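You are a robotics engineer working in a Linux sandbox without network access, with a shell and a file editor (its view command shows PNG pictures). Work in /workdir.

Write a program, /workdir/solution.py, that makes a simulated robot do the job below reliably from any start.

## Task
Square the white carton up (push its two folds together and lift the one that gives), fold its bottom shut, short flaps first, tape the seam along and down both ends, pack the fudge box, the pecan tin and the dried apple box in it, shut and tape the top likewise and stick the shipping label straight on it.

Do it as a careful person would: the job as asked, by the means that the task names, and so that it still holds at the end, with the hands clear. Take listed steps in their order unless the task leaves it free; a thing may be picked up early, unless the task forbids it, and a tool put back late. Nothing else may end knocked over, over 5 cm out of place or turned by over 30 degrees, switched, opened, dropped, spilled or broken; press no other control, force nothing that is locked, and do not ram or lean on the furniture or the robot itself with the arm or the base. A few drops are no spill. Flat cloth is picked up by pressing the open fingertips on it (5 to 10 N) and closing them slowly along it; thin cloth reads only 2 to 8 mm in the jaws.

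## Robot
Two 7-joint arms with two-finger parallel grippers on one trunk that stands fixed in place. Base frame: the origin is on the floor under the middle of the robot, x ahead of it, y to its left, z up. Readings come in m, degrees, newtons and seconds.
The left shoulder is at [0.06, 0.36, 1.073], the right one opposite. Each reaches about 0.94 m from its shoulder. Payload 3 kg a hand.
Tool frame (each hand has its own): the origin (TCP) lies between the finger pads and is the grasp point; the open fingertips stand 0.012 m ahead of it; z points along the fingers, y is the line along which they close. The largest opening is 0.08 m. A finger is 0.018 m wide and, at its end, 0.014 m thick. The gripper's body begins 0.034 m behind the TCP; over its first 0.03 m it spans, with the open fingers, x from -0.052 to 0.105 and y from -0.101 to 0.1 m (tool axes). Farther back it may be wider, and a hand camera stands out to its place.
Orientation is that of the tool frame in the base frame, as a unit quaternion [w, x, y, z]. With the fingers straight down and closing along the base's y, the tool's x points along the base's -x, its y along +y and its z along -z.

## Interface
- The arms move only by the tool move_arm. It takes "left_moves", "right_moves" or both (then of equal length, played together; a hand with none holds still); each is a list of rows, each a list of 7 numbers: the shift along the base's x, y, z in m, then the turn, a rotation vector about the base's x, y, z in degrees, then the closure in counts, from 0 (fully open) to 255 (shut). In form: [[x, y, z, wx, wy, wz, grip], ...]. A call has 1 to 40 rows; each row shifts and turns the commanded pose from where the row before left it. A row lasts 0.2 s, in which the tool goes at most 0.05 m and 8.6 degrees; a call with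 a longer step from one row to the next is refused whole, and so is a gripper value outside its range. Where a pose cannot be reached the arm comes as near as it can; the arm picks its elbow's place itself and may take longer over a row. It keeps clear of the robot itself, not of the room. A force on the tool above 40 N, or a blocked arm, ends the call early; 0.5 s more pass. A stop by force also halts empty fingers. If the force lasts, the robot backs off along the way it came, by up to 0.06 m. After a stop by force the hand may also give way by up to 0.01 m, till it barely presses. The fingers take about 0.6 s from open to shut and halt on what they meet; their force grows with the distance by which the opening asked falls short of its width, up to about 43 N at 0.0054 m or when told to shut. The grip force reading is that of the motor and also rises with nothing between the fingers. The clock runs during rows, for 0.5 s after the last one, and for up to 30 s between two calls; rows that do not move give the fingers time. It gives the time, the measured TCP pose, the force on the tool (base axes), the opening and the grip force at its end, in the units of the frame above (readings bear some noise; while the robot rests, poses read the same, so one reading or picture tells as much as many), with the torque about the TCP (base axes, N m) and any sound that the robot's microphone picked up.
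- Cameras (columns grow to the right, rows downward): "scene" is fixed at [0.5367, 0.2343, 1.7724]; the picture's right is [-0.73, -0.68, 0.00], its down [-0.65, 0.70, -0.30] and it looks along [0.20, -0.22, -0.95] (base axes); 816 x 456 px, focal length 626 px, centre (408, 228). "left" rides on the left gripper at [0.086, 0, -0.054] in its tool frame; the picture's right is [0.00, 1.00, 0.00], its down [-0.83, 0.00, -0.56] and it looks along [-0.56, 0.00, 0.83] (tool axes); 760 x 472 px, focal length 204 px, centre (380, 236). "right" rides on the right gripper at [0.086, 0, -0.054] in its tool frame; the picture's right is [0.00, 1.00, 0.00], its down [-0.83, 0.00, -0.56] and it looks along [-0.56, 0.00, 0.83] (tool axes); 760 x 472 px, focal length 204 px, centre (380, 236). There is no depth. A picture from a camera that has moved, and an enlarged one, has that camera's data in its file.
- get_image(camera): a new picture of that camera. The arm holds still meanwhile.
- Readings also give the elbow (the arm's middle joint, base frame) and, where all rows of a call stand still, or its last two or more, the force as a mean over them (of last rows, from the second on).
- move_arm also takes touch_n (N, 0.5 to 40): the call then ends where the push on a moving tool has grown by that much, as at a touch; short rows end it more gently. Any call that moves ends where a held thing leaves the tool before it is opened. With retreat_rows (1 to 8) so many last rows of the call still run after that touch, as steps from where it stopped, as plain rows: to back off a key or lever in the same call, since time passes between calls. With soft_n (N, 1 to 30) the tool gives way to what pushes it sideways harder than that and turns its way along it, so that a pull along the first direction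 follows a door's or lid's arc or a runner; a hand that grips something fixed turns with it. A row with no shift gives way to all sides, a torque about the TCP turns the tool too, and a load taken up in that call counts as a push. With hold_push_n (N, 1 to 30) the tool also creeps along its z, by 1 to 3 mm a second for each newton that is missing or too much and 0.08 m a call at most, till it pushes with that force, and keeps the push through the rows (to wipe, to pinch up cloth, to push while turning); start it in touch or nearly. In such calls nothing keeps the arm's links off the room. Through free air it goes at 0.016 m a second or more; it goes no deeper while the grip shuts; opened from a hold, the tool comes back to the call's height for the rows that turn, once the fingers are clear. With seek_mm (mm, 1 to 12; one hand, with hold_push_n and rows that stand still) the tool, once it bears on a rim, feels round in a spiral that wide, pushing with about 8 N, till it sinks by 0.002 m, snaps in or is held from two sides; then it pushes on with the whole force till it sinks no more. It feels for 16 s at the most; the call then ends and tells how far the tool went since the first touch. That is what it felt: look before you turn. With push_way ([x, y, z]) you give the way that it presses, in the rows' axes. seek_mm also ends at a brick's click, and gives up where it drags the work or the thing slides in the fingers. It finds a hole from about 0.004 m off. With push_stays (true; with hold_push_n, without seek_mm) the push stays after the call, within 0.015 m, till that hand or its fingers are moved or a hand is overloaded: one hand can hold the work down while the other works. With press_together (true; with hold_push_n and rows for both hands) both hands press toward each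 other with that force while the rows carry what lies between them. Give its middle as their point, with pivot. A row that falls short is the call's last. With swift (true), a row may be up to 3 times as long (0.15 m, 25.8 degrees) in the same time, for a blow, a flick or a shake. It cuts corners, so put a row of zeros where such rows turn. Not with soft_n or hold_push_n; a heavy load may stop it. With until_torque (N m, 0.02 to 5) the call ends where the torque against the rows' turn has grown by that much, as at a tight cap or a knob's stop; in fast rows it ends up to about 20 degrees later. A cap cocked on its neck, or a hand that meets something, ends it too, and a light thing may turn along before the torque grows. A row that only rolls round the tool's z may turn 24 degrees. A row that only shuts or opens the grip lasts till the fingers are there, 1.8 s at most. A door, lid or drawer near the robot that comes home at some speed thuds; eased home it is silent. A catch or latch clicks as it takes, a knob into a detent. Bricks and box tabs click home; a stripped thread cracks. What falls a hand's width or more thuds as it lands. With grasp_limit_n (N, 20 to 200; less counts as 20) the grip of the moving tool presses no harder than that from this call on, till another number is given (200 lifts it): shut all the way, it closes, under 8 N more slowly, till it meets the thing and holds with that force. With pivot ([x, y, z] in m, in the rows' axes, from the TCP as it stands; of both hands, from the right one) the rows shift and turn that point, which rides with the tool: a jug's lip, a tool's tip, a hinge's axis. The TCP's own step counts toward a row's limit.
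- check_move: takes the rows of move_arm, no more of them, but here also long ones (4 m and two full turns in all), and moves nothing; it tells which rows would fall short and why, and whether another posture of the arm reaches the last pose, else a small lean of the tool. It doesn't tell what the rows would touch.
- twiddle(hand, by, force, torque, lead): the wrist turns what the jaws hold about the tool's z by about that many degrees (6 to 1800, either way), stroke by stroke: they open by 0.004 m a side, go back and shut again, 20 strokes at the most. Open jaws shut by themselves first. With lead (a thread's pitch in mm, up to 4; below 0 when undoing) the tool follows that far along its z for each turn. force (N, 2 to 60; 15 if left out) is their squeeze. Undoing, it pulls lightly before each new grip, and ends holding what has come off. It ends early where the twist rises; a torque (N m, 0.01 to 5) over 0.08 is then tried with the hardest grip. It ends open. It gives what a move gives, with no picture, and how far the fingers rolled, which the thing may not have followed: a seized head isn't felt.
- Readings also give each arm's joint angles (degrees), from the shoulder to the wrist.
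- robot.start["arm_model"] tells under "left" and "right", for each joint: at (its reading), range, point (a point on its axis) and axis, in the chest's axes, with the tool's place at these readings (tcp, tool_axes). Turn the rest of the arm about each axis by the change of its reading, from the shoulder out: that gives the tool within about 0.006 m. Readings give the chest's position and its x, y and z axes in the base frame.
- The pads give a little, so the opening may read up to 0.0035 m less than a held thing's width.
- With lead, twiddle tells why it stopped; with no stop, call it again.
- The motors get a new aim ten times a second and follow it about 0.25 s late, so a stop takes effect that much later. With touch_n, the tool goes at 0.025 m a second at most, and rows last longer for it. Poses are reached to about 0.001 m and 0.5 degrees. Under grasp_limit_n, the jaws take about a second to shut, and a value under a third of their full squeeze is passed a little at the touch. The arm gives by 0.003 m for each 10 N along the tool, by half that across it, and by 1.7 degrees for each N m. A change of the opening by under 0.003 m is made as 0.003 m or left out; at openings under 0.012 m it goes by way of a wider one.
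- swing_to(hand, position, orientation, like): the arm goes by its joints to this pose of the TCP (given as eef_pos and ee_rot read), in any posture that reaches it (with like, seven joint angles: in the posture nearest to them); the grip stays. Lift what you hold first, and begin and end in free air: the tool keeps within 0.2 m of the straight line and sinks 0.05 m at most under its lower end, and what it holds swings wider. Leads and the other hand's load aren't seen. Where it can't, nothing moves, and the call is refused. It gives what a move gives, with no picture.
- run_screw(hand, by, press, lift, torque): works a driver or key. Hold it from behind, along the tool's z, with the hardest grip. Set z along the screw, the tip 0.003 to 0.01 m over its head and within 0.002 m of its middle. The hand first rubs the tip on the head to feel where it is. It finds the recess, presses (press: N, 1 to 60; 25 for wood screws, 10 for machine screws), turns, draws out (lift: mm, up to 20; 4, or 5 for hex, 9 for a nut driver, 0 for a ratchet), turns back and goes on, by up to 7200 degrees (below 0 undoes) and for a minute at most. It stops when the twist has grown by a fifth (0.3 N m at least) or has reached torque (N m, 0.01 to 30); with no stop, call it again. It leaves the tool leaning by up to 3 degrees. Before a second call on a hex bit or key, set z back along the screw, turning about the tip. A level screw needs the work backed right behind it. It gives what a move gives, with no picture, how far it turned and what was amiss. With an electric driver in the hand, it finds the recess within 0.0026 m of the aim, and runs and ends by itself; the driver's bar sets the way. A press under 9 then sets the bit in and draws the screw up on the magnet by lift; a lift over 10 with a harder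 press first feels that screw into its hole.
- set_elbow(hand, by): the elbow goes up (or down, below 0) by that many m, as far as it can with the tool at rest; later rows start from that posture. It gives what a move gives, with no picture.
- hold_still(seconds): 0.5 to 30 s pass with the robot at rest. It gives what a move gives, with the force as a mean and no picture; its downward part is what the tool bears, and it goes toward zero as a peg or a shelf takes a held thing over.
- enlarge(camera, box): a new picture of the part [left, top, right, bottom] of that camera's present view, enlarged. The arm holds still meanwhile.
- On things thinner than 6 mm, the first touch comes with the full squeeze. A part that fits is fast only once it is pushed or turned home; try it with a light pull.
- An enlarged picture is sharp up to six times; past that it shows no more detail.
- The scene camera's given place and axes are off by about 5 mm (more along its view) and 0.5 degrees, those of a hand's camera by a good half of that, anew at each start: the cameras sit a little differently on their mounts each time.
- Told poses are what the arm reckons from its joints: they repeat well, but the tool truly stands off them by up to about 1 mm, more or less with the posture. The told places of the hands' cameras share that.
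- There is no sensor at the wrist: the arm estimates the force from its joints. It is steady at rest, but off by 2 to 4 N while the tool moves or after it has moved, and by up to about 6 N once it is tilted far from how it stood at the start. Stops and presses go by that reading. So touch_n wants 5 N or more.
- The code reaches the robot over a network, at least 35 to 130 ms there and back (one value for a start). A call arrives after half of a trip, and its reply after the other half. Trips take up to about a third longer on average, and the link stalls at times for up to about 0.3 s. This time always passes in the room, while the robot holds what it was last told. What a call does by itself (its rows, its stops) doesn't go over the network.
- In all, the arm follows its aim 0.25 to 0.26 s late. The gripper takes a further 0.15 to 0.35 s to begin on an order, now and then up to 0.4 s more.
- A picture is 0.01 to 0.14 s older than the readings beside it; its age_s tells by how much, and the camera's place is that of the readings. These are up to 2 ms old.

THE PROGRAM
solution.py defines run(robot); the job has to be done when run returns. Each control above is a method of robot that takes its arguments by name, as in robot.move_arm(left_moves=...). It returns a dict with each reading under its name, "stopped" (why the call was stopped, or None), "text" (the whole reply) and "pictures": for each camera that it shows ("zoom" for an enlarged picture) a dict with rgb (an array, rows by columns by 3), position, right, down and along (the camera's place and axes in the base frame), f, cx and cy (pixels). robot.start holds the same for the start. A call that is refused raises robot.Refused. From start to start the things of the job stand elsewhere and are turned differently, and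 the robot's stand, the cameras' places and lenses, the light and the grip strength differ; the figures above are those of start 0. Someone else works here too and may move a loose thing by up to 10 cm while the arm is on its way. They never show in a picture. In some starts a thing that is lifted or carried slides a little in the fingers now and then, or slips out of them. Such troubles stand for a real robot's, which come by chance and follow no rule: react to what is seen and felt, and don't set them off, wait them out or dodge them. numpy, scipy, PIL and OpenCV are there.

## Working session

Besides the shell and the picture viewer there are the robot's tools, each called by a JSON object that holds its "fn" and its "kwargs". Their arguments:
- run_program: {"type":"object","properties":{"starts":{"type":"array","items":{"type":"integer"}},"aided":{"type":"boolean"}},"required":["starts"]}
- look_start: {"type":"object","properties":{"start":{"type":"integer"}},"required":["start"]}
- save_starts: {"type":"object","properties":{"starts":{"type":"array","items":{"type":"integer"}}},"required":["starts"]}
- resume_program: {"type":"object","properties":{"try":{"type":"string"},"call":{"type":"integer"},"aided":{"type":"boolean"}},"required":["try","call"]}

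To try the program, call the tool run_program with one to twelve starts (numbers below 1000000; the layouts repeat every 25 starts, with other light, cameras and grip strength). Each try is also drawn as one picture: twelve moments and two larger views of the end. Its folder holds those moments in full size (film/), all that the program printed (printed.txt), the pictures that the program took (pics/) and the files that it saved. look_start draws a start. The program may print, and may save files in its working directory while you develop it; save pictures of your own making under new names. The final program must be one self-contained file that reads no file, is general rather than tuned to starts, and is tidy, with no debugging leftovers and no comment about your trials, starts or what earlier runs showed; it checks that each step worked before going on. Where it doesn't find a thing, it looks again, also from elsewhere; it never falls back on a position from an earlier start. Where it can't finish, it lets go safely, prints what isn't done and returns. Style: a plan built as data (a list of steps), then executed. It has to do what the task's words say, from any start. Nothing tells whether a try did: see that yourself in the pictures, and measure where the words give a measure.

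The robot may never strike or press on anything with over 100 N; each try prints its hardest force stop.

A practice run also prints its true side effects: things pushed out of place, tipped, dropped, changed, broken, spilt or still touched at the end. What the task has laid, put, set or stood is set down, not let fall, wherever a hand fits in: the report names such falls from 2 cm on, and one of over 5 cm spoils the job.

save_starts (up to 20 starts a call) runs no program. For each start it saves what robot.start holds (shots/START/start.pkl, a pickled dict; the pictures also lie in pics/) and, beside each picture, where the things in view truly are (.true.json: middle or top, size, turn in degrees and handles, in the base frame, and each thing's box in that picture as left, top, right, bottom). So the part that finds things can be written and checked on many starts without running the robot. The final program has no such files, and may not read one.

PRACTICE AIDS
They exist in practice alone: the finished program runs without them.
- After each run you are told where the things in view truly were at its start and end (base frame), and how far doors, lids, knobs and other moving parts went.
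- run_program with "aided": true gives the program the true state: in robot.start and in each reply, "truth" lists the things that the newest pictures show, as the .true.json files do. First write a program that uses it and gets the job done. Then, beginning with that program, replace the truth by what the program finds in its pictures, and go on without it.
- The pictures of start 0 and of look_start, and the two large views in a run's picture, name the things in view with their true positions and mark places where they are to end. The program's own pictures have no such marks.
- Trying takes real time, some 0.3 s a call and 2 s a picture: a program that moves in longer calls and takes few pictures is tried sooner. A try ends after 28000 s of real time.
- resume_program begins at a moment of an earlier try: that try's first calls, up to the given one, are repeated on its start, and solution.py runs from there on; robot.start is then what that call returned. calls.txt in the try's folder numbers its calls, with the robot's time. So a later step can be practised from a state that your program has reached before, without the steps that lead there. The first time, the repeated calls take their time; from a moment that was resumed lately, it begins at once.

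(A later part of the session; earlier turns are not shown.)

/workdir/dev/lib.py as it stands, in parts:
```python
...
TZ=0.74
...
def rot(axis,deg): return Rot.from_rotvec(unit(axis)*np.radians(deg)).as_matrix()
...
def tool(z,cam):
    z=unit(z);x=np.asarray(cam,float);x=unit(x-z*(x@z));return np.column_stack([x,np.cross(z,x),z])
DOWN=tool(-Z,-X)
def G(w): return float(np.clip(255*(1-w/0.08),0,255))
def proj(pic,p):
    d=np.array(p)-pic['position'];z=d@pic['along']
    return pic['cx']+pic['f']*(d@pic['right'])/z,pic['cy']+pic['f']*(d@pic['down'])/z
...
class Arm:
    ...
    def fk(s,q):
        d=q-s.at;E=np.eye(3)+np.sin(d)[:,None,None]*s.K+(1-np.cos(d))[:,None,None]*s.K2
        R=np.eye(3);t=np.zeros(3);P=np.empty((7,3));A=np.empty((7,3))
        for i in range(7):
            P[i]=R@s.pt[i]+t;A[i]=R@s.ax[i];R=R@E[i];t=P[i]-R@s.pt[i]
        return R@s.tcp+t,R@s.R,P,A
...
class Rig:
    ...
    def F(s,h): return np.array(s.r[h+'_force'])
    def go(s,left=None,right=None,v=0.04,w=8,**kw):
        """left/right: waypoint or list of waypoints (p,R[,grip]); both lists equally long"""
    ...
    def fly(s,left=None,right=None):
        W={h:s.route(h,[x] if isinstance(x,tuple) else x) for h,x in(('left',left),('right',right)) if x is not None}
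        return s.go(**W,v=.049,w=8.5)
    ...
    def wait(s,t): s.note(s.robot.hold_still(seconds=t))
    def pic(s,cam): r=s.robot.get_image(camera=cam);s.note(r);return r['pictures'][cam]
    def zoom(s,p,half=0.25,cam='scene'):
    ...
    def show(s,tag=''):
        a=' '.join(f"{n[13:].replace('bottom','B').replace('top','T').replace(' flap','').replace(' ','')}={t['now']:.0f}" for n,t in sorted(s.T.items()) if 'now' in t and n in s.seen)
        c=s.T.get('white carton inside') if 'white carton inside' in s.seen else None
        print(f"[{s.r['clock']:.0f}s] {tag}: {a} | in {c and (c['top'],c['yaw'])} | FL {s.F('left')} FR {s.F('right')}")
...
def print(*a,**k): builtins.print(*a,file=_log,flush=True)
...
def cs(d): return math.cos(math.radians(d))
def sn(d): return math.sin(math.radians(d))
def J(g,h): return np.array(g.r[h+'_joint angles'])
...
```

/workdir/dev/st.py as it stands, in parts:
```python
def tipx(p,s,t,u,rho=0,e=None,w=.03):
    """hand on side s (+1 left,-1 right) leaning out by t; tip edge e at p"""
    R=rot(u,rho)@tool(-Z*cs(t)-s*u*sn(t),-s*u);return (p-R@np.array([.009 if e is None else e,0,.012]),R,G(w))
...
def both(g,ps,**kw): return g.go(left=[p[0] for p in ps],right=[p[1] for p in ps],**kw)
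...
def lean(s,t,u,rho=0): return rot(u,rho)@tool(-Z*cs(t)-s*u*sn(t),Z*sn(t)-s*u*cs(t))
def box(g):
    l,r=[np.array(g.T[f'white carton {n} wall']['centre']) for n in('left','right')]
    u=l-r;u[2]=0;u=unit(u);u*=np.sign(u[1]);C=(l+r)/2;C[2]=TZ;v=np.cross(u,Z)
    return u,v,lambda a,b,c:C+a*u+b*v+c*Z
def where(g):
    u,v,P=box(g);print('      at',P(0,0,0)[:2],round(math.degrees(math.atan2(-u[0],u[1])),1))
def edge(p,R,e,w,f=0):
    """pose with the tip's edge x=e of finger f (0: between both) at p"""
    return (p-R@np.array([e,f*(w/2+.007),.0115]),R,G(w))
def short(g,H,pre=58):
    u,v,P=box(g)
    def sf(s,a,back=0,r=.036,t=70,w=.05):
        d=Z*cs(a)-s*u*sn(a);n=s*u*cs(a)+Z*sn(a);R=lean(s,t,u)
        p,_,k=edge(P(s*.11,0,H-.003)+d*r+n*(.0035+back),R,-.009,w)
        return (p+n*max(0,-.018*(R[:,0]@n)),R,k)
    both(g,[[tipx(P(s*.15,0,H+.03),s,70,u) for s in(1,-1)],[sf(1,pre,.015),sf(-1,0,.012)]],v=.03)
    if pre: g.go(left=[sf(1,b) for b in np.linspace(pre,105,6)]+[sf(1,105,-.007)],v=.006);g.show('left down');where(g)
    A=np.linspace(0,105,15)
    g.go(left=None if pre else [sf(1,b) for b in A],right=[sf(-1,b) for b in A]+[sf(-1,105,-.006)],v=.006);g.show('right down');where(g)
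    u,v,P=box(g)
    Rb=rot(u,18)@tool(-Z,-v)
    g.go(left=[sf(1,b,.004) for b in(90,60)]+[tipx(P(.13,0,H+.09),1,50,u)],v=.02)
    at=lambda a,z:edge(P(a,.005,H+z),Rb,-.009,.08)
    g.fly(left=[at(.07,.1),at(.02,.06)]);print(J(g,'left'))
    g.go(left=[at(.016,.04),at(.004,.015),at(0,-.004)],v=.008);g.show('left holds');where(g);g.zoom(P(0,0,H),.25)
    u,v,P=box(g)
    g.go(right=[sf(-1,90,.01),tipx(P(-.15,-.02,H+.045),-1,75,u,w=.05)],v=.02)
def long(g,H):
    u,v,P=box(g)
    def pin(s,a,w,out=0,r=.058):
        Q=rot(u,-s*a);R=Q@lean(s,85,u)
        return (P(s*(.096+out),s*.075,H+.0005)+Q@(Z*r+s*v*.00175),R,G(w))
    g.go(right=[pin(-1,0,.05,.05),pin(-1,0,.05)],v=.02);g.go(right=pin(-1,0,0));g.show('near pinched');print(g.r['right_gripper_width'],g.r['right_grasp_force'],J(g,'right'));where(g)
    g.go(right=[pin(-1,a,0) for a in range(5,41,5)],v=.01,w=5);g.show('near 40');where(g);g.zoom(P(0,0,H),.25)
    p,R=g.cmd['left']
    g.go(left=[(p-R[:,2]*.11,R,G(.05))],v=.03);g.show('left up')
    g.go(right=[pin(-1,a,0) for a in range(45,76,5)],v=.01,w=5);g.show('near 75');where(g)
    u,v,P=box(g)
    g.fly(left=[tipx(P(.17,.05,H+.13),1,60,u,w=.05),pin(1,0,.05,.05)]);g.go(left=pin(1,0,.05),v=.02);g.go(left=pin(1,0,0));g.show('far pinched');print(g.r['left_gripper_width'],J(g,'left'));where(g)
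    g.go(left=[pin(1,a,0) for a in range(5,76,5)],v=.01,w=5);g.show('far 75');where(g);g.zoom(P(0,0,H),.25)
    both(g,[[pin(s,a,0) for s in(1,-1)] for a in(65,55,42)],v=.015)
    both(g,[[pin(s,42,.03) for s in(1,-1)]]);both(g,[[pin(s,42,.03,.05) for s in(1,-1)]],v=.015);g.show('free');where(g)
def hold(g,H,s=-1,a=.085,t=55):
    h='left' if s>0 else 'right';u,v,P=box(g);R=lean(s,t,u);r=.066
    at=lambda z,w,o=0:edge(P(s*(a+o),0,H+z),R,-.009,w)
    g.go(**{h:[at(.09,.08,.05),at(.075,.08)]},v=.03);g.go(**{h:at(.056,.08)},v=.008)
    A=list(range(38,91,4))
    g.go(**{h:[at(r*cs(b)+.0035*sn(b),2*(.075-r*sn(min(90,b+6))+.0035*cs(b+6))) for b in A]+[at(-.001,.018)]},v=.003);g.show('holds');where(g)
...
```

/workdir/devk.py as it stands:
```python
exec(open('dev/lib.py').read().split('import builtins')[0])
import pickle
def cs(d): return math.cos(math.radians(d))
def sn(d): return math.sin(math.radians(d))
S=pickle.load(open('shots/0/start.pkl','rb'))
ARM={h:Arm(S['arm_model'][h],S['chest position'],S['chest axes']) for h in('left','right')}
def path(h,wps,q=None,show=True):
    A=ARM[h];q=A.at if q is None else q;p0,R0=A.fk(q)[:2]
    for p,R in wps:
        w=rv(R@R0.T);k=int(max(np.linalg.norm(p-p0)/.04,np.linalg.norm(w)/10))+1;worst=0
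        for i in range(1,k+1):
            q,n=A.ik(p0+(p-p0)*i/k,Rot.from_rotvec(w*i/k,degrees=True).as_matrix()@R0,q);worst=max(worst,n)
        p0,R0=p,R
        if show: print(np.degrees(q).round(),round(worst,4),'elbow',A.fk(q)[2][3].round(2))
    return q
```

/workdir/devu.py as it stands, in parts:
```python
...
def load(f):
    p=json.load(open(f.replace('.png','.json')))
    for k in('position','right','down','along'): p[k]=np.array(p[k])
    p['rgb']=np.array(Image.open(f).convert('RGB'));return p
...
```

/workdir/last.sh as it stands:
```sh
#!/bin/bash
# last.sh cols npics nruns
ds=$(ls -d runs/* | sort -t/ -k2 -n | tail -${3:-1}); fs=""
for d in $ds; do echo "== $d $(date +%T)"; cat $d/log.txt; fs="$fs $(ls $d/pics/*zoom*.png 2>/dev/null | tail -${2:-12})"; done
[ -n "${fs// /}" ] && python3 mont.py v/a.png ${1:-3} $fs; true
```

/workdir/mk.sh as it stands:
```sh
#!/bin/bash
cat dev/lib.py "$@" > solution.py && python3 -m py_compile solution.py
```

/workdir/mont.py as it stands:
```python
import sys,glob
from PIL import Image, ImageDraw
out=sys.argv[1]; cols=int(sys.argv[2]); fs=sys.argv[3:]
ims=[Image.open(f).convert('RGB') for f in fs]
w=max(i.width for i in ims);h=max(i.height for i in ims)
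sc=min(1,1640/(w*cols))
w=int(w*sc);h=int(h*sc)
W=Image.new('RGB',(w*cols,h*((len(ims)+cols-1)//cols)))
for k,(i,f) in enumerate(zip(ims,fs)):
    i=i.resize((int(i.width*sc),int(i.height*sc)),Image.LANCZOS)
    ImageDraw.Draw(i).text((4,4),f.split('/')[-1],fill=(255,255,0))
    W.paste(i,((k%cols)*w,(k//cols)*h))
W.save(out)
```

{"fn": "resume_program", "kwargs": {"try": "044_start37", "call": 133, "aided": true}}

```text
start 37: the program ran to its end; ended at 287 s after 34 calls; force stops 0; side effects: none; picture: runs/048_start37/film.png
truly, at the start (base frame, m): fudge box middle [0.677, -0.237, 0.758], turned 3.0 degrees; white carton inside top [0.643, 0.178, 0.818], turned -89.0 degrees; pecan tin middle [0.507, -0.434, 0.771], turned -43.0 degrees; dried apple box middle [0.642, -0.367, 0.76], turned -29.0 degrees; shipping label middle [0.803, -0.216, 0.815], turned -115.0 degrees; white carton left bottom flap middle [0.602, 0.213, 0.748], turned to 0.0 degrees (shut 90.0, open 0.0); white carton left wall middle [0.687, 0.214, 0.748], turned to 2.0 degrees (shut 90.0, open 0.0); white carton front bottom flap middle [0.599, 0.177, 0.742], turned to 0.0 degrees (shut 90.0, open 0.0); white carton left top flap middle [0.772, 0.216, 0.748], turned to 0.0 degrees (shut 90.0, open 0.0); white carton front top flap middle [0.776, 0.18, 0.742], turned to 0.0 degrees (shut 90.0, open 0.0); white carton back bottom flap middle [0.601, 0.027, 0.751], turned to 0.0 degrees (shut 90.0, open 0.0); white carton back wall middle [0.69, 0.029, 0.751], turned to 178.0 degrees (shut 90.0, open 0.0); white carton back top flap middle [0.779, 0.031, 0.751], turned to 0.0 degrees (shut 90.0, open 0.0)
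truly, at the end (base frame, m): white carton middle [0.608, 0.12, 0.792], turned 91.0 degrees; fudge box middle [0.677, -0.237, 0.758], turned 3.0 degrees; white carton inside top [0.685, 0.121, 0.748], turned 91.0 degrees; dried apple box middle [0.642, -0.367, 0.76], turned -29.0 degrees; shipping label middle [0.803, -0.216, 0.815], turned -115.0 degrees; white carton right top flap middle [0.68, 0.27, 0.856], turned to -63.5 degrees (shut 90.0, open 0.0); white carton back top flap middle [0.778, 0.129, 0.877], turned to -25.8 degrees (shut 90.0, open 0.0); white carton left top flap middle [0.689, -0.022, 0.856], turned to -64.6 degrees (shut 90.0, open 0.0); white carton front top flap middle [0.59, 0.119, 0.877], turned to -27.5 degrees (shut 90.0, open 0.0); white carton right wall middle [0.683, 0.236, 0.792], turned to 87.4 degrees (shut 90.0, open 0.0); white carton back wall middle [0.761, 0.129, 0.792], turned to 92.6 degrees (shut 90.0, open 0.0); white carton left wall middle [0.687, 0.013, 0.792], turned to 87.4 degrees (shut 90.0, open 0.0); white carton right bottom flap middle [0.685, 0.198, 0.746], turned to 89.9 degrees (shut 90.0, open 0.0); white carton back bottom flap middle [0.723, 0.128, 0.742], turned to 90.2 degrees (shut 90.0, open 0.0); white carton left bottom flap middle [0.684, 0.051, 0.746], turned to 89.9 degrees (shut 90.0, open 0.0); blue tape gun middle [0.921, 0.409, 0.769], turned -44.0 degrees
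truly, parts that move: white carton left bottom flap turns from 90 (shut) to 0 (open) degrees: 0 at the start, 0 to 90 on the way, 89.9 at the end; white carton left wall turns from 90 (shut) to 0 (open) degrees: 2 at the start, 2 to 87.4 on the way, 87.4 at the end; white carton front bottom flap turns from 90 (shut) to 0 (open) degrees: 0 at the start, 0 to 90.3 on the way, 90.2 at the end; white carton left top flap turns from 90 (shut) to 0 (open) degrees: 0 at the start, -126.3 to 0 on the way, -64.6 at the end; white carton front top flap turns from 90 (shut) to 0 (open) degrees: 0 at the start, -59.3 to 1.3 on the way, -27.5 at the end; white carton back bottom flap turns from 90 (shut) to 0 (open) degrees: 0 at the start, 0 to 90.3 on the way, 90.2 at the end; white carton back wall turns from 90 (shut) to 0 (open) degrees: 178 at the start, 92.6 to 178 on the way, 92.6 at the end; white carton back top flap turns from 90 (shut) to 0 (open) degrees: 0 at the start, -52.9 to 0.1 on the way, -25.8 at the end
```

```bash
cd /workdir && ./last.sh 2 6
```

```text
== runs/048_start37 21:22:44
[242s] laid: backB=90 backwall=93 frontB=90 leftB=90 leftT=-0 leftwall=87 rightB=90 rightwall=87 | in None | FL [ 2.1 10.4  2.2] FR [  2.5 -12.3  -2.1]
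    back wall [0.71, 0.118, 0.903] 92.6 [1.0, 0.05, -0.01] [0.704, 0.228, 0.903]
    left wall [0.715, 0.004, 0.825] 87.4 [1.0, 0.05, -0.01] [0.716, 0.008, 0.9]
    right wall [0.703, 0.228, 0.828] 87.4 [1.0, 0.05, -0.01] [0.703, 0.224, 0.753]
[-5.3 52.4 -3.2 85.1 79.6 91.9 71.7] [-0.3 62.3 21.  72.1 71.9 70.2 80.2]
[245s] released: backB=90 backT=0 backwall=93 frontB=90 leftB=90 leftT=-0 leftwall=87 rightB=90 rightT=0 rightwall=87 | in None | FL [ 1.4 -3.1  0.6] FR [ 2.7 -0.3 -2.6]
    back wall [0.708, 0.119, 0.895] 92.6 [1.0, 0.04, 0.0] [0.703, 0.229, 0.893]
    left wall [0.713, 0.004, 0.819] 87.4 [1.0, 0.04, 0.0] [0.713, 0.009, 0.894]
    right wall [0.703, 0.227, 0.819] 87.4 [1.0, 0.04, 0.0] [0.704, 0.222, 0.743]
[  3.2  19.2   4.3 150.  149.6  80.  -85.9]
0.0034
[254s] 45: backB=90 backT=-0 backwall=93 frontB=90 leftB=90 leftT=-0 leftwall=87 rightB=90 rightT=0 rightwall=87 | in None | FL [ 1.9 -0.6 -1.1] FR [ 1.9  0.7 -2.3]
    back wall [0.753, 0.121, 0.893] 92.6 [0.71, 0.03, -0.7] [0.747, 0.231, 0.892]
    left wall [0.704, 0.004, 0.838] 87.4 [0.71, 0.03, -0.7] [0.756, 0.011, 0.891]
    right wall [0.695, 0.228, 0.839] 87.4 [0.71, 0.03, -0.7] [0.642, 0.22, 0.785]
[  4.8  14.8  11.3 122.4 109.   25.4  -9.5]
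[257s] 90: backB=90 backT=-1 backwall=93 frontB=90 leftB=90 leftT=-0 leftwall=87 rightB=90 rightT=0 rightwall=87 | in None | FL [ 1.4 -2.   1.8] FR [ 2.1 -0.1 -2.7]
    back wall [0.752, 0.121, 0.797] 92.6 [0.03, 0.0, -1.0] [0.745, 0.23, 0.797]
    left wall [0.681, 0.002, 0.795] 87.4 [0.03, 0.0, -1.0] [0.755, 0.011, 0.798]
    right wall [0.671, 0.225, 0.795] 87.4 [0.03, 0.0, -1.0] [0.596, 0.217, 0.792]
[ 6.8 37.6  0.9 92.4 50.  54.1 67.9]
[259s] up: backB=90 backT=-1 backwall=93 frontT=1 leftB=90 leftT=-0 leftwall=87 rightB=90 rightT=0 rightwall=87 | in ([0.676, 0.11, 0.748], 93.0) | FL [ 2.1 -2.7 -0.2] FR [ 2.  -0.1 -1.7]
     [0.599, 0.107, 0.792] None 93.0 
    back bottom flap [0.714, 0.119, 0.742] 90.2 [-0.05, 1.0, 0.0] [0.752, 0.12, 0.742]
    back top flap [0.753, 0.12, 0.881] -1.1 [0.05, -1.0, 0.0] [0.752, 0.12, 0.843]
    back wall [0.752, 0.12, 0.792] 92.6 [0.0, 0.0, -1.0] [0.745, 0.23, 0.792]
    front top flap [0.6, 0.107, 0.881] 1.3 [-0.05, 1.0, 0.0] [0.599, 0.107, 0.843]
    inside [0.676, 0.11, 0.748] None 93.0 
    left bottom flap [0.678, 0.04, 0.746] 89.9 [1.0, 0.09, 0.0] [0.681, 0.002, 0.746]
    left top flap [0.681, 0.002, 0.877] -0.1 [-1.0, -0.09, 0.0] [0.681, 0.002, 0.839]
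    left wall [0.681, 0.002, 0.792] 87.4 [0.0, 0.0, -1.0] [0.756, 0.01, 0.792]
    right bottom flap [0.674, 0.187, 0.746] 89.9 [-1.0, -0.09, 0.0] [0.67, 0.225, 0.746]
    right top flap [0.67, 0.225, 0.877] 0.1 [1.0, 0.09, 0.0] [0.67, 0.225, 0.839]
    right wall [0.671, 0.225, 0.792] 87.4 [0.0, 0.0, -1.0] [0.596, 0.217, 0.792]
[265s] out 30: backT=-1 backwall=93 frontB=90 frontT=1 leftB=90 leftT=-28 leftwall=87 rightB=90 rightT=-29 rightwall=87 | in ([0.676, 0.111, 0.748], 92.0) | FL [ 1.4 -6.   3.9] FR [0.  4.2 0.6]
[267s] out 60: backT=-1 backwall=93 frontB=90 frontT=1 leftB=90 leftT=-59 leftwall=87 rightB=90 rightT=-59 rightwall=87 | in ([0.676, 0.111, 0.748], 92.0) | FL [ 2.2 -4.4  4.2] FR [-0.2  1.9  2.9]
[269s] out 90: backT=-1 backwall=93 frontB=90 frontT=1 leftB=90 leftT=-90 leftwall=87 rightB=90 rightT=-90 rightwall=87 | in ([0.676, 0.11, 0.748], 92.0) | FL [2.3 0.3 6. ] FR [-0.5 -0.9  2.4]
[270s] out 105: backT=-1 backwall=93 frontB=90 frontT=1 leftB=90 leftT=-106 leftwall=87 rightB=90 rightT=-106 rightwall=87 | in ([0.676, 0.11, 0.748], 92.0) | FL [2.4 1.8 4.8] FR [ 0.5 -2.8  2.2]
[272s] out 120: backB=90 backwall=93 frontB=90 frontT=1 leftB=90 leftT=-126 leftwall=87 rightB=90 rightT=-124 rightwall=87 | in ([0.676, 0.11, 0.748], 92.0) | FL [2.3 1.4 5.3] FR [-1.3 -2.6  2.9]
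[274s] free: backT=-1 backwall=93 frontB=90 frontT=1 leftB=90 leftT=-65 leftwall=87 rightB=90 rightT=-64 rightwall=87 | in ([0.676, 0.11, 0.748], 92.0) | FL [ 2.2 -1.4  0.1] FR [-0.6 -0.6 -0.9]
      at [0.6755 0.1135] 1.8
[279s] pinched: backT=-0 backwall=93 frontB=90 frontT=-0 leftB=90 leftT=-65 leftwall=87 rightB=90 rightT=-64 rightwall=87 | in ([0.676, 0.11, 0.748], 92.0) | FL [ 2.3 -1.9  1.2] FR [ 0.8 -0.9 -0.7]
[281s] out: backT=-39 backwall=93 frontB=90 frontT=-39 leftB=90 leftT=-65 leftwall=87 rightB=90 rightT=-64 rightwall=87 | in ([0.676, 0.11, 0.748], 92.0) | FL [ 3.3 -0.9  4.9] FR [-1.1 -0.6  1.8]
[-6.6 67.4  4.6 53.6 64.5 93.5 98. ] [ -0.4  30.9  27.6 122.3 110.   48.7 -18.8]
  off left [-0.0086  0.0026  0.0213] [  0.8597 -21.5267  -0.0232] [ -6.3  83.9   4.2  27.9  67.1 102.4 119.5] ''
[283s] out: backT=-53 backwall=93 frontB=90 frontT=-59 leftB=90 leftT=-65 leftwall=87 rightB=90 rightT=-64 rightwall=87 | in ([0.675, 0.111, 0.748], 93.0) | FL [8.8 2.  4.1] FR [-4.5 -4.1  3.2]
[ -6.3  83.9   4.2  27.9  67.1 102.4 119.5] [ -0.1  32.6  26.4 125.5 119.5  55.  -47.6]
[287s] free: backB=90 backT=-26 backwall=93 frontT=-28 leftB=90 leftT=-65 leftwall=87 rightB=90 rightT=-64 rightwall=87 | in ([0.685, 0.121, 0.748], 91.0) | FL [ 3.3 -2.5  0.2] FR [ 1.3 -0.6 -2.5]
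      at [0.685  0.1245] 1.0
```

```bash
cd /workdir
python3 - <<'E'
s=open('dev/st.py').read();e=open('dev/e1.py').read()
open('dev/st.py','w').write(s+e.split('def main')[0])
E
python3 - <<'E'
import numpy as np
pts=np.array([(.097,-.052),(.074,-.065),(.112,-.072),(.105,-.064),(.09,-.088),(-.052,-.048),(-.052,-.083),(-.032,-.11),(-.044,-.115),(-.044,-.13),(-.044,-.145),(-.044,-.16),(-.044,-.18),(-.044,-.2)])
def clear(phi,v0,z0,an,af):
    c,s=np.cos(np.radians(phi)),np.sin(np.radians(phi))
    h=v0+pts[:,0]*c+pts[:,1]*s;z=z0+pts[:,0]*s-pts[:,1]*c;o=[]
    for sg,a in((-1,an),(1,af)):
        y=.075-sg*h;dz=z-.1045;A=np.radians(a)
        d=np.where((dz<0),y,np.where(y>0,np.hypot(y,np.minimum(dz,y*np.tan(A)))*0+y*np.cos(A)+dz*np.sin(A),y*np.cos(A)+dz*np.sin(A)))
        d=np.where((dz>0)&(y>0),np.maximum(d,y),d);r=dz*np.cos(A)-y*np.sin(A);d=np.where(r>.08,1,d);o.append(d.min())
    return min(o)
for z0 in(.039,.045,.066):
  print('z0',z0)
  for an in(0,15,27,40,55):
    row=[]
    for af in(0,15,27,40):
        b=max((clear(p,v,z0,an,af),p,v) for p in range(5,50) for v in np.arange(-.03,.04,.001));row.append('%5.1fmm ph%2d v%+.3f'%(b[0]*1000,b[1],b[2]))
    print('  near',an,' | '.join(row))
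E
tail -3 runs/048_start37/calls.txt
```

```text
z0 0.039
  near 0  -7.3mm ph 5 v-0.023 |  -4.7mm ph 7 v-0.018 |  -1.8mm ph 8 v-0.013 |  -0.9mm ph 7 v-0.014
  near 15  -4.3mm ph20 v-0.002 |   1.2mm ph20 v+0.004 |   3.5mm ph20 v+0.006 |   5.4mm ph20 v+0.008
  near 27  -0.8mm ph28 v+0.010 |   4.7mm ph27 v+0.014 |   7.0mm ph27 v+0.017 |  10.0mm ph27 v+0.020
  near 40   1.1mm ph31 v+0.015 |   5.8mm ph30 v+0.018 |   8.3mm ph29 v+0.019 |  11.5mm ph29 v+0.023
  near 55   2.2mm ph32 v+0.016 |   6.7mm ph31 v+0.019 |   9.2mm ph30 v+0.021 |  11.9mm ph30 v+0.025
z0 0.045
  near 0  -7.3mm ph 5 v-0.023 |  -3.7mm ph 7 v-0.017 |  -0.5mm ph 9 v-0.009 |   1.5mm ph17 v+0.011
  near 15  -3.8mm ph21 v+0.000 |   2.4mm ph21 v+0.006 |   5.3mm ph21 v+0.009 |   8.2mm ph21 v+0.012
  near 27   0.1mm ph29 v+0.011 |   6.1mm ph28 v+0.016 |   9.1mm ph28 v+0.019 |  13.1mm ph28 v+0.023
  near 40   2.6mm ph33 v+0.017 |   7.7mm ph32 v+0.021 |  11.3mm ph32 v+0.026 |  15.2mm ph31 v+0.028
  near 55   3.7mm ph35 v+0.020 |   8.6mm ph33 v+0.023 |  12.0mm ph33 v+0.027 |  15.7mm ph32 v+0.030
z0 0.066
  near 0  -6.8mm ph10 v-0.016 |   0.7mm ph21 v+0.014 |   6.2mm ph21 v+0.019 |  12.0mm ph21 v+0.025
  near 15  -0.6mm ph23 v+0.000 |   8.5mm ph22 v+0.008 |  13.3mm ph22 v+0.013 |  18.9mm ph27 v+0.031
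  near 27   4.0mm ph33 v+0.017 |  11.3mm ph31 v+0.022 |  17.4mm ph33 v+0.032 |  23.8mm ph32 v+0.037
  near 40   7.8mm ph40 v+0.026 |  15.5mm ph40 v+0.035 |  20.9mm ph38 v+0.038 |  24.5mm ph34 v+0.039
  near 55   9.5mm ph43 v+0.030 |  16.6mm ph41 v+0.036 |  21.4mm ph39 v+0.039 |  24.5mm ph34 v+0.039
165 284.7 s move_arm
166 286.9 s move_arm
167 287.0 s enlarge
```

```bash
cd /workdir && cat > dev/e1.py <<'E'
def pack(g,name,width,height,au,z_floor,off):
    t=g.T[name];c=np.array(t['centre']);u,v,P=box(g);ph=28
    d=rot(Z,t['yaw']+(90 if 'apple' in name else 0))@X;d=d*np.sign(d[0])
    if 'tin' in name: d=v
    RR=lambda d:tool(-Z*cs(ph)+d*sn(ph),d);R=RR(d);zt=height-.006;p=c+d*off;p[2]=TZ+zt
    g.fly(right=[(p+Z*.22,R,0),(p+Z*.06,R,0)]);print(J(g,'right'));g.go(right=(p,R),v=.02);g.go(right=(p,R,255),grasp_limit_n=20);g.wait(.5);print(name,g.r['right_gripper_width'],g.r['right_grasp_force'],g.F('right'))
    R1=RR(v);g.fly(right=[(p+Z*.22,R),(P(au,.008,.25),R1)]);print(J(g,'right'),g.F('right'));z=z_floor+zt
    g.go(right=[(P(au,.01,z+.05),R1),(P(au,.017,z+.02),R1)],v=.015);g.show('low');g.zoom(P(0,0,.1),.25)
    g.go(right=(P(au,.017,z+.001),R1),v=.005);g.show('set');print(g.T[name],J(g,'right'))
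    g.go(right=(None,None,G(width+.012)));g.go(right=[(P(au,.017,z+.02),R1),(P(au,.01,z+.05),R1),(P(au,0,.25),R1)],v=.02);g.pic('right');g.show('out');print(g.T[name])
def short_in(g,H,a0):
    u,v,P=box(g)
    def sf(s,a,back=0,t=70,w=.05):
        r=np.interp(a,[-65,0],[.056,.036]);d=Z*cs(a)-s*u*sn(a);n=s*u*cs(a)+Z*sn(a);R=lean(s,t,u)
        p,_,k=edge(P(s*.11,0,H-.003)+d*r+n*(.0035+back),R,-.009,w)
        return (p+n*max(0,-.018*(R[:,0]@n)),R,k)
    p=[sf(s,a0,.008) for s in(1,-1)];g.fly(left=(p[0][0]+u*.03+Z*.1,)+p[0][1:],right=(p[1][0]-u*.03+Z*.1,)+p[1][1:])
    both(g,[[(q[0]+s*u*.03+Z*.01,)+q[1:] for s,q in zip((1,-1),p)],p],v=.03)
    both(g,[[sf(s,b) for s in(1,-1)] for b in np.linspace(a0,105,24)]+[[sf(s,105,-.006) for s in(1,-1)]],v=.008);g.show('both down');where(g)
    u,v,P=box(g);Rb=rot(u,18)@tool(-Z,-v)
    g.go(left=[sf(1,b,.004) for b in(90,60)]+[tipx(P(.13,0,H+.09),1,50,u)],v=.02)
    at=lambda a,z:edge(P(a,.005,H+z),Rb,-.009,.08)
    g.fly(left=[at(.07,.1),at(.02,.06)]);print(J(g,'left'))
    g.go(left=[at(.016,.04),at(.004,.015),at(0,-.004)],v=.008);g.show('left holds');where(g)
    g.go(right=[sf(-1,90,.01),tipx(P(-.15,-.02,H+.045),-1,75,u,w=.05)],v=.02)
def long_in(g,H,an,af,t=72):
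    u,v,P=box(g)
    def pin(s,a,w,out=0,r=.058):
        Q=rot(u,-s*a);R=Q@lean(s,t,u)
        return (P(s*(.096+out),s*.075,H+.0005)+Q@(Z*r+s*v*.00175),R,G(w))
    g.go(right=[pin(-1,an,.05,.05),pin(-1,an,.05)],v=.02);g.go(right=pin(-1,an,0),grasp_limit_n=200);g.show('near pinched')
    g.go(right=[pin(-1,a,0) for a in np.linspace(an,40,15)],v=.01,w=5);g.show('near 40');where(g)
    p,R=g.cmd['left'];g.go(left=[(p-R[:,2]*.11,R,G(.05))],v=.03)
    g.go(right=[pin(-1,a,0) for a in range(45,76,5)],v=.01,w=5);g.show('near 75');where(g);print(J(g,'right'))
    u,v,P=box(g)
    g.fly(left=[tipx(P(.17,.05,H+.13),1,60,u,w=.05),pin(1,af,.05,.05)]);g.go(left=pin(1,af,.05),v=.02);g.go(left=pin(1,af,0));print(g.r['left_gripper_width'],J(g,'left'))
    g.go(left=[pin(1,a,0) for a in np.linspace(af,78,22)],v=.01,w=5);g.show('far 75');where(g);g.zoom(P(0,0,H),.25)
    both(g,[[pin(s,a,0) for s in(1,-1)] for a in(65,55,42)],v=.015)
    both(g,[[pin(s,42,.03) for s in(1,-1)]]);both(g,[[pin(s,42,.03,.05) for s in(1,-1)]],v=.015);g.show('free');where(g)
def main(robot):
    g=Rig(robot,(G(.03),G(.03)));g.pic('scene');g.fly(left=(np.array([.6,.45,1.05]),DOWN),right=(np.array([.58,-.35,1.05]),DOWN));g.pic('right');g.pic('scene')
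    pack(g,'fudge box',.052,.036,0,.008,.015);pack(g,'pecan tin',.056,.062,-.062,.008,0);pack(g,'dried apple box',.05,.04,0,.044,.015)
    short_in(g,.1035,-66);long_in(g,.1035,-27,-26);hold(g,.1035);g.zoom(box(g)[2](0,0,.1),.25)
E
./mk.sh dev/st.py dev/e1.py
```

```text
(no output)
```

{"fn": "resume_program", "kwargs": {"try": "048_start37", "call": 167, "aided": true}}

```text
start 37: the program ran to its end; ended at 437 s after 64 calls; force stops 0; side effects: gift carton back top is still touched; gift carton front top is still touched; picture: runs/049_start37/film.png
truly, at the start (base frame, m): fudge box middle [0.677, -0.237, 0.758], turned 3.0 degrees; white carton inside top [0.643, 0.178, 0.818], turned -89.0 degrees; pecan tin middle [0.507, -0.434, 0.771], turned -43.0 degrees; dried apple box middle [0.642, -0.367, 0.76], turned -29.0 degrees; shipping label middle [0.803, -0.216, 0.815], turned -115.0 degrees; white carton left bottom flap middle [0.602, 0.213, 0.748], turned to 0.0 degrees (shut 90.0, open 0.0); white carton left wall middle [0.687, 0.214, 0.748], turned to 2.0 degrees (shut 90.0, open 0.0); white carton front bottom flap middle [0.599, 0.177, 0.742], turned to 0.0 degrees (shut 90.0, open 0.0); white carton left top flap middle [0.772, 0.216, 0.748], turned to 0.0 degrees (shut 90.0, open 0.0); white carton front top flap middle [0.776, 0.18, 0.742], turned to 0.0 degrees (shut 90.0, open 0.0); white carton back bottom flap middle [0.601, 0.027, 0.751], turned to 0.0 degrees (shut 90.0, open 0.0); white carton back wall middle [0.69, 0.029, 0.751], turned to 178.0 degrees (shut 90.0, open 0.0); white carton back top flap middle [0.779, 0.031, 0.751], turned to 0.0 degrees (shut 90.0, open 0.0)
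truly, at the end (base frame, m): white carton middle [0.618, 0.121, 0.792], turned 91.0 degrees; dried apple box middle [0.694, 0.126, 0.799], turned -89.0 degrees; shipping label middle [0.803, -0.216, 0.815], turned -115.0 degrees; white carton left top flap middle [0.694, 0.052, 0.839], turned to 89.7 degrees (shut 90.0, open 0.0); white carton left wall middle [0.697, 0.014, 0.792], turned to 87.4 degrees (shut 90.0, open 0.0); white carton right top flap middle [0.696, 0.199, 0.839], turned to 89.7 degrees (shut 90.0, open 0.0); white carton front top flap middle [0.656, 0.122, 0.843], turned to 89.6 degrees (shut 90.0, open 0.0); white carton back top flap middle [0.734, 0.129, 0.844], turned to 88.7 degrees (shut 90.0, open 0.0); white carton right wall middle [0.694, 0.237, 0.792], turned to 87.4 degrees (shut 90.0, open 0.0); white carton back wall middle [0.772, 0.13, 0.792], turned to 92.6 degrees (shut 90.0, open 0.0); white carton front bottom flap middle [0.656, 0.122, 0.742], turned to 90.0 degrees (shut 90.0, open 0.0); white carton back bottom flap middle [0.734, 0.129, 0.742], turned to 90.0 degrees (shut 90.0, open 0.0); white carton right bottom flap middle [0.696, 0.199, 0.745], turned to 89.7 degrees (shut 90.0, open 0.0); blue tape gun middle [0.921, 0.409, 0.769], turned -44.0 degrees; label feeder middle [0.826, -0.227, 0.777], turned -115.0 degrees; leaflet middle [1.093, -0.117, 0.873], turned -107.0 degrees
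truly, parts that move: white carton left bottom flap turns from 90 (shut) to 0 (open) degrees: 0 at the start, 0 to 90 on the way, 89.7 at the end; white carton left wall turns from 90 (shut) to 0 (open) degrees: 2 at the start, 2 to 87.4 on the way, 87.4 at the end; white carton front bottom flap turns from 90 (shut) to 0 (open) degrees: 0 at the start, 0 to 90.3 on the way, 90 at the end; white carton left top flap turns from 90 (shut) to 0 (open) degrees: 0 at the start, -126.3 to 107.3 on the way, 89.7 at the end; white carton front top flap turns from 90 (shut) to 0 (open) degrees: 0 at the start, -35.9 to 89.6 on the way, 89.6 at the end; white carton back bottom flap turns from 90 (shut) to 0 (open) degrees: 0 at the start, 0 to 90.3 on the way, 90 at the end; white carton back wall turns from 90 (shut) to 0 (open) degrees: 178 at the start, 92.6 to 178 on the way, 92.6 at the end; white carton back top flap turns from 90 (shut) to 0 (open) degrees: 0 at the start, -27.1 to 88.7 on the way, 88.7 at the end
```

```bash
cd /workdir && ./last.sh 3 6 | sed -e 's/[a-z]*B=[0-9]* //g;s/backwall=[0-9]* //;s/rightwall=[0-9]* //'
```

```text
== runs/049_start37 21:35:57
[   4.8   33.9   -0.1  117.4  -57.3    1.1 -121. ]
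fudge box 0.0504 17.1 [-1.5 -2.3  0.3]
[  22.3   42.6   24.4   77.6  -46.6   47.9 -115.3] [-0.9 -0.3 -2.3]
[310s] low: backT=-26 frontT=-28 leftT=-65 leftwall=87 | in ([0.687, 0.122, 0.748], 91.0) | FL [0.8 0.  1.4] FR [-2.2 -0.2 -1.1]
  STOP: stopped in row 4 (right hand): the arm was blocked (forearm on something outside); the commanded pose is now the measured one
[312s] set: backT=-26 frontT=-36 leftT=-65 leftwall=87 rightT=-64 | in None | FL [1.7 0.1 1.7] FR [-1.3 -1.7 -2.3]
{'name': 'fudge box', 'centre': [0.692, 0.126, 0.78], 'size': [0.1, 0.052, 0.036], 'yaw': 1.0, 'tilt': 0, 'foot_top_z': [0.762, 0.799]} [  26.9   63.3   16.7   68.4  -53.8   36.2 -108.2]
[316s] out: backT=-26 frontT=-28 leftT=-65 leftwall=87 rightT=-63 | in ([0.691, 0.129, 0.748], 94.0) | FL [1.7 0.1 1.3] FR [-1.5  0.  -0.7]
{'name': 'fudge box', 'centre': [0.684, 0.126, 0.762], 'size': [0.1, 0.052, 0.036], 'yaw': 1.0, 'tilt': 0, 'foot_top_z': [0.743, 0.78]}
[ 122.6  -16.  -132.5  160.1   12.2  -18.4 -209.9]
pecan tin 0.0554 18.0 [-2.8  0.9 -0.5]
[  60.    38.3  -29.8   89.6    3.7   32.8 -146.8] [-2.1 -0.9 -2.6]
[334s] low: backT=-26 frontT=-28 leftT=-76 leftwall=87 | in ([0.691, 0.129, 0.749], 94.0) | FL [1.4 0.1 1.9] FR [-2.   1.4  3.4]
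[335s] set: backT=-26 frontT=-28 leftT=-88 leftwall=87 | in ([0.691, 0.129, 0.749], 94.0) | FL [1.  0.  1.5] FR [-4.7  0.4 18.7]
{'name': 'pecan tin', 'centre': [0.712, 0.074, 0.792], 'size': [0.056, 0.056, 0.062], 'yaw': -43.0, 'tilt': 2, 'foot_top_z': [0.759, 0.824]} [  55.3   56.7  -25.    84.2    4.6   21.2 -143.2]
[340s] out: backT=-26 frontT=-28 leftT=-65 leftwall=87 rightT=-63 | in ([0.693, 0.12, 0.748], 93.0) | FL [ 1.1 -0.1  1.3] FR [-1.4 -0.2 -0.8]
{'name': 'pecan tin', 'centre': [0.711, 0.067, 0.778], 'size': [0.056, 0.056, 0.062], 'yaw': -43.0, 'tilt': 0, 'foot_top_z': [0.747, 0.809]}
[ 45.9  40.8 -51.9 120.1  84.   53.3  57.2]
dried apple box 0.0491 17.7 [-1.1 -1.5 -0.8]
[  59.    42.9  -26.5   80.3    0.3   37.6 -140.3] [-1.8 -1.7 -2.1]
[368s] low: backT=-26 frontT=-28 leftT=-65 leftwall=87 | in ([0.693, 0.12, 0.748], 93.0) | FL [ 0.3 -1.   0.1] FR [-2.5 -0.9 -1.3]
[369s] set: backT=-26 frontT=-28 leftwall=87 rightT=-63 | in ([0.693, 0.12, 0.748], 93.0) | FL [-0.1 -0.9 -0.1] FR [-1.2 -1.6  8.8]
{'name': 'dried apple box', 'centre': [0.691, 0.123, 0.812], 'size': [0.05, 0.085, 0.04], 'yaw': -87.0, 'tilt': 1, 'foot_top_z': [0.792, 0.833]} [  56.4   59.9  -24.4   75.9    2.8   25.8 -137.5]
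[373s] out: backT=-26 frontT=-28 leftT=-65 leftwall=87 rightT=-63 | in None | FL [ 0.2 -1.3  0.1] FR [-1.5 -0.9 -1.7]
{'name': 'dried apple box', 'centre': [0.692, 0.123, 0.799], 'size': [0.05, 0.085, 0.04], 'yaw': -87.0, 'tilt': 0, 'foot_top_z': [0.779, 0.819]}
[389s] both down: backT=-27 frontT=-28 leftT=107 leftwall=87 rightT=103 | in None | FL [ 2.  -2.1  6.5] FR [0.9 1.3 5.3]
      at [0.6945 0.124 ] 2.3
[ 43.3  47.7 -37.8  76.9  31.2  83.3   4.2]
[398s] left holds: backT=-26 frontT=-28 leftT=107 leftwall=87 rightT=89 | in None | FL [0.2 1.4 6.3] FR [1.6 1.2 4.8]
      at [0.6945 0.124 ] 2.3
[404s] near pinched: backT=-26 frontT=-28 leftT=90 leftwall=87 rightT=90 | in None | FL [ 0.1 -0.3  4.5] FR [ 2.6 -0.1  0.9]
[407s] near 40: backT=-26 frontT=40 leftT=90 leftwall=87 rightT=90 | in None | FL [ 1.3 -1.   3.7] FR [ 1.2 -1.9  1. ]
      at [0.694 0.124] 2.0
[411s] near 75: backT=-26 frontT=70 leftT=89 leftwall=87 rightT=88 | in None | FL [ 1.6 -1.7  0.1] FR [-1.5 -4.1  8.5]
      at [0.6965 0.1255] 1.8
[ 19.9  60.9  -5.8  73.6  87.8  91.1 117.5]
0.0034 [  7.8  65.4 -23.3  59.7  89.4  99.5  80.5]
[422s] far 75: backT=70 frontT=70 leftT=89 leftwall=87 rightT=89 | in None | FL [4.2 0.4 7.5] FR [0.8 1.  5.6]
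      at [0.696  0.1265] 2.6
[428s] free: backT=34 frontT=40 leftT=88 leftwall=87 rightT=88 | in None | FL [ 1.7 -1.6 -0.3] FR [ 2.8  0.5 -2.7]
      at [0.697 0.126] 1.5
[437s] holds: backT=89 frontT=90 leftT=90 leftwall=87 rightT=90 | in None | FL [ 1.1 -2.   0. ] FR [ 1.6 -1.1  6.4]
      at [0.6955 0.1255] 0.8
```

```bash
cd /workdir && python3 - <<'E'
s=open('dev/st.py').read();e=open('dev/e1.py').read()
open('dev/st.py','w').write(s+e.split('def main')[0])
E
tail -2 runs/049_start37/calls.txt
cat > v/arm.py <<'E'
exec(open('devk.py').read())
import cv2
from PIL import Image
ims=[]
for s in(3,8,12,23):
    S=pickle.load(open(f'shots/{s}/start.pkl','rb'));pic=S['pictures']['scene'];im=pic['rgb'].copy()
    for k in('position','right','down','along'): pic[k]=np.array(pic[k])
    for h in('left','right'):
        A=Arm(S['arm_model'][h],S['chest position'],S['chest axes']);p,R,P,Ax=A.fk(A.at)
        def ball(c,r,col):
            u,v=proj(pic,c);cv2.circle(im,(int(u),int(v)),int(pic['f']*r/((c-pic['position'])@pic['along'])),col,1)
        W=P[5];ball(W,.05,(255,0,0));ball(W+Ax[5]*.07,.05,(0,255,0));ball(W-Ax[5]*.07,.05,(0,0,255));ball(p-R[:,2]*.27,.044,(255,255,0));ball(P[3],.06,(255,0,255))
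        f=Ax[4]*np.sign(Ax[4]@(P[3]-W));ball(W+f*.25,.06,(0,255,255))
    ims.append(im)
Image.fromarray(np.vstack([np.hstack(ims[:2]),np.hstack(ims[2:])])).save('v/a.png')
for q in([26.9,63.3,16.7,68.4,-53.8,36.2,-108.2],[55.3,56.7,-25.,84.2,4.6,21.2,-143.2],[56.4,59.9,-24.4,75.9,2.8,25.8,-137.5]):
    p,R,P,Ax=ARM['right'].fk(np.radians(q));print(p-[.688,.126,.74],'wrist',P[5]-[.688,.126,.74],'ax6',Ax[5],'elbow',P[3])
E
python3 - < v/arm.py
```

```text
230 437.2 s move_arm
231 437.2 s enlarge
[ 0.0205 -0.0006  0.052 ] wrist [-0.0985 -0.0858  0.2227] ax6 [-0.8463  0.3009 -0.4396] elbow [ 0.3328 -0.1952  1.1443]
[ 0.023  -0.0514  0.075 ] wrist [-0.1323 -0.1091  0.2272] ax6 [-0.578   0.7581 -0.3021] elbow [ 0.2625 -0.129   1.1839]
[ 0.0186 -0.0016  0.0841] wrist [-0.134  -0.0673  0.2358] ax6 [-0.6273  0.7082 -0.3238] elbow [ 0.2606 -0.1198  1.1664]
```

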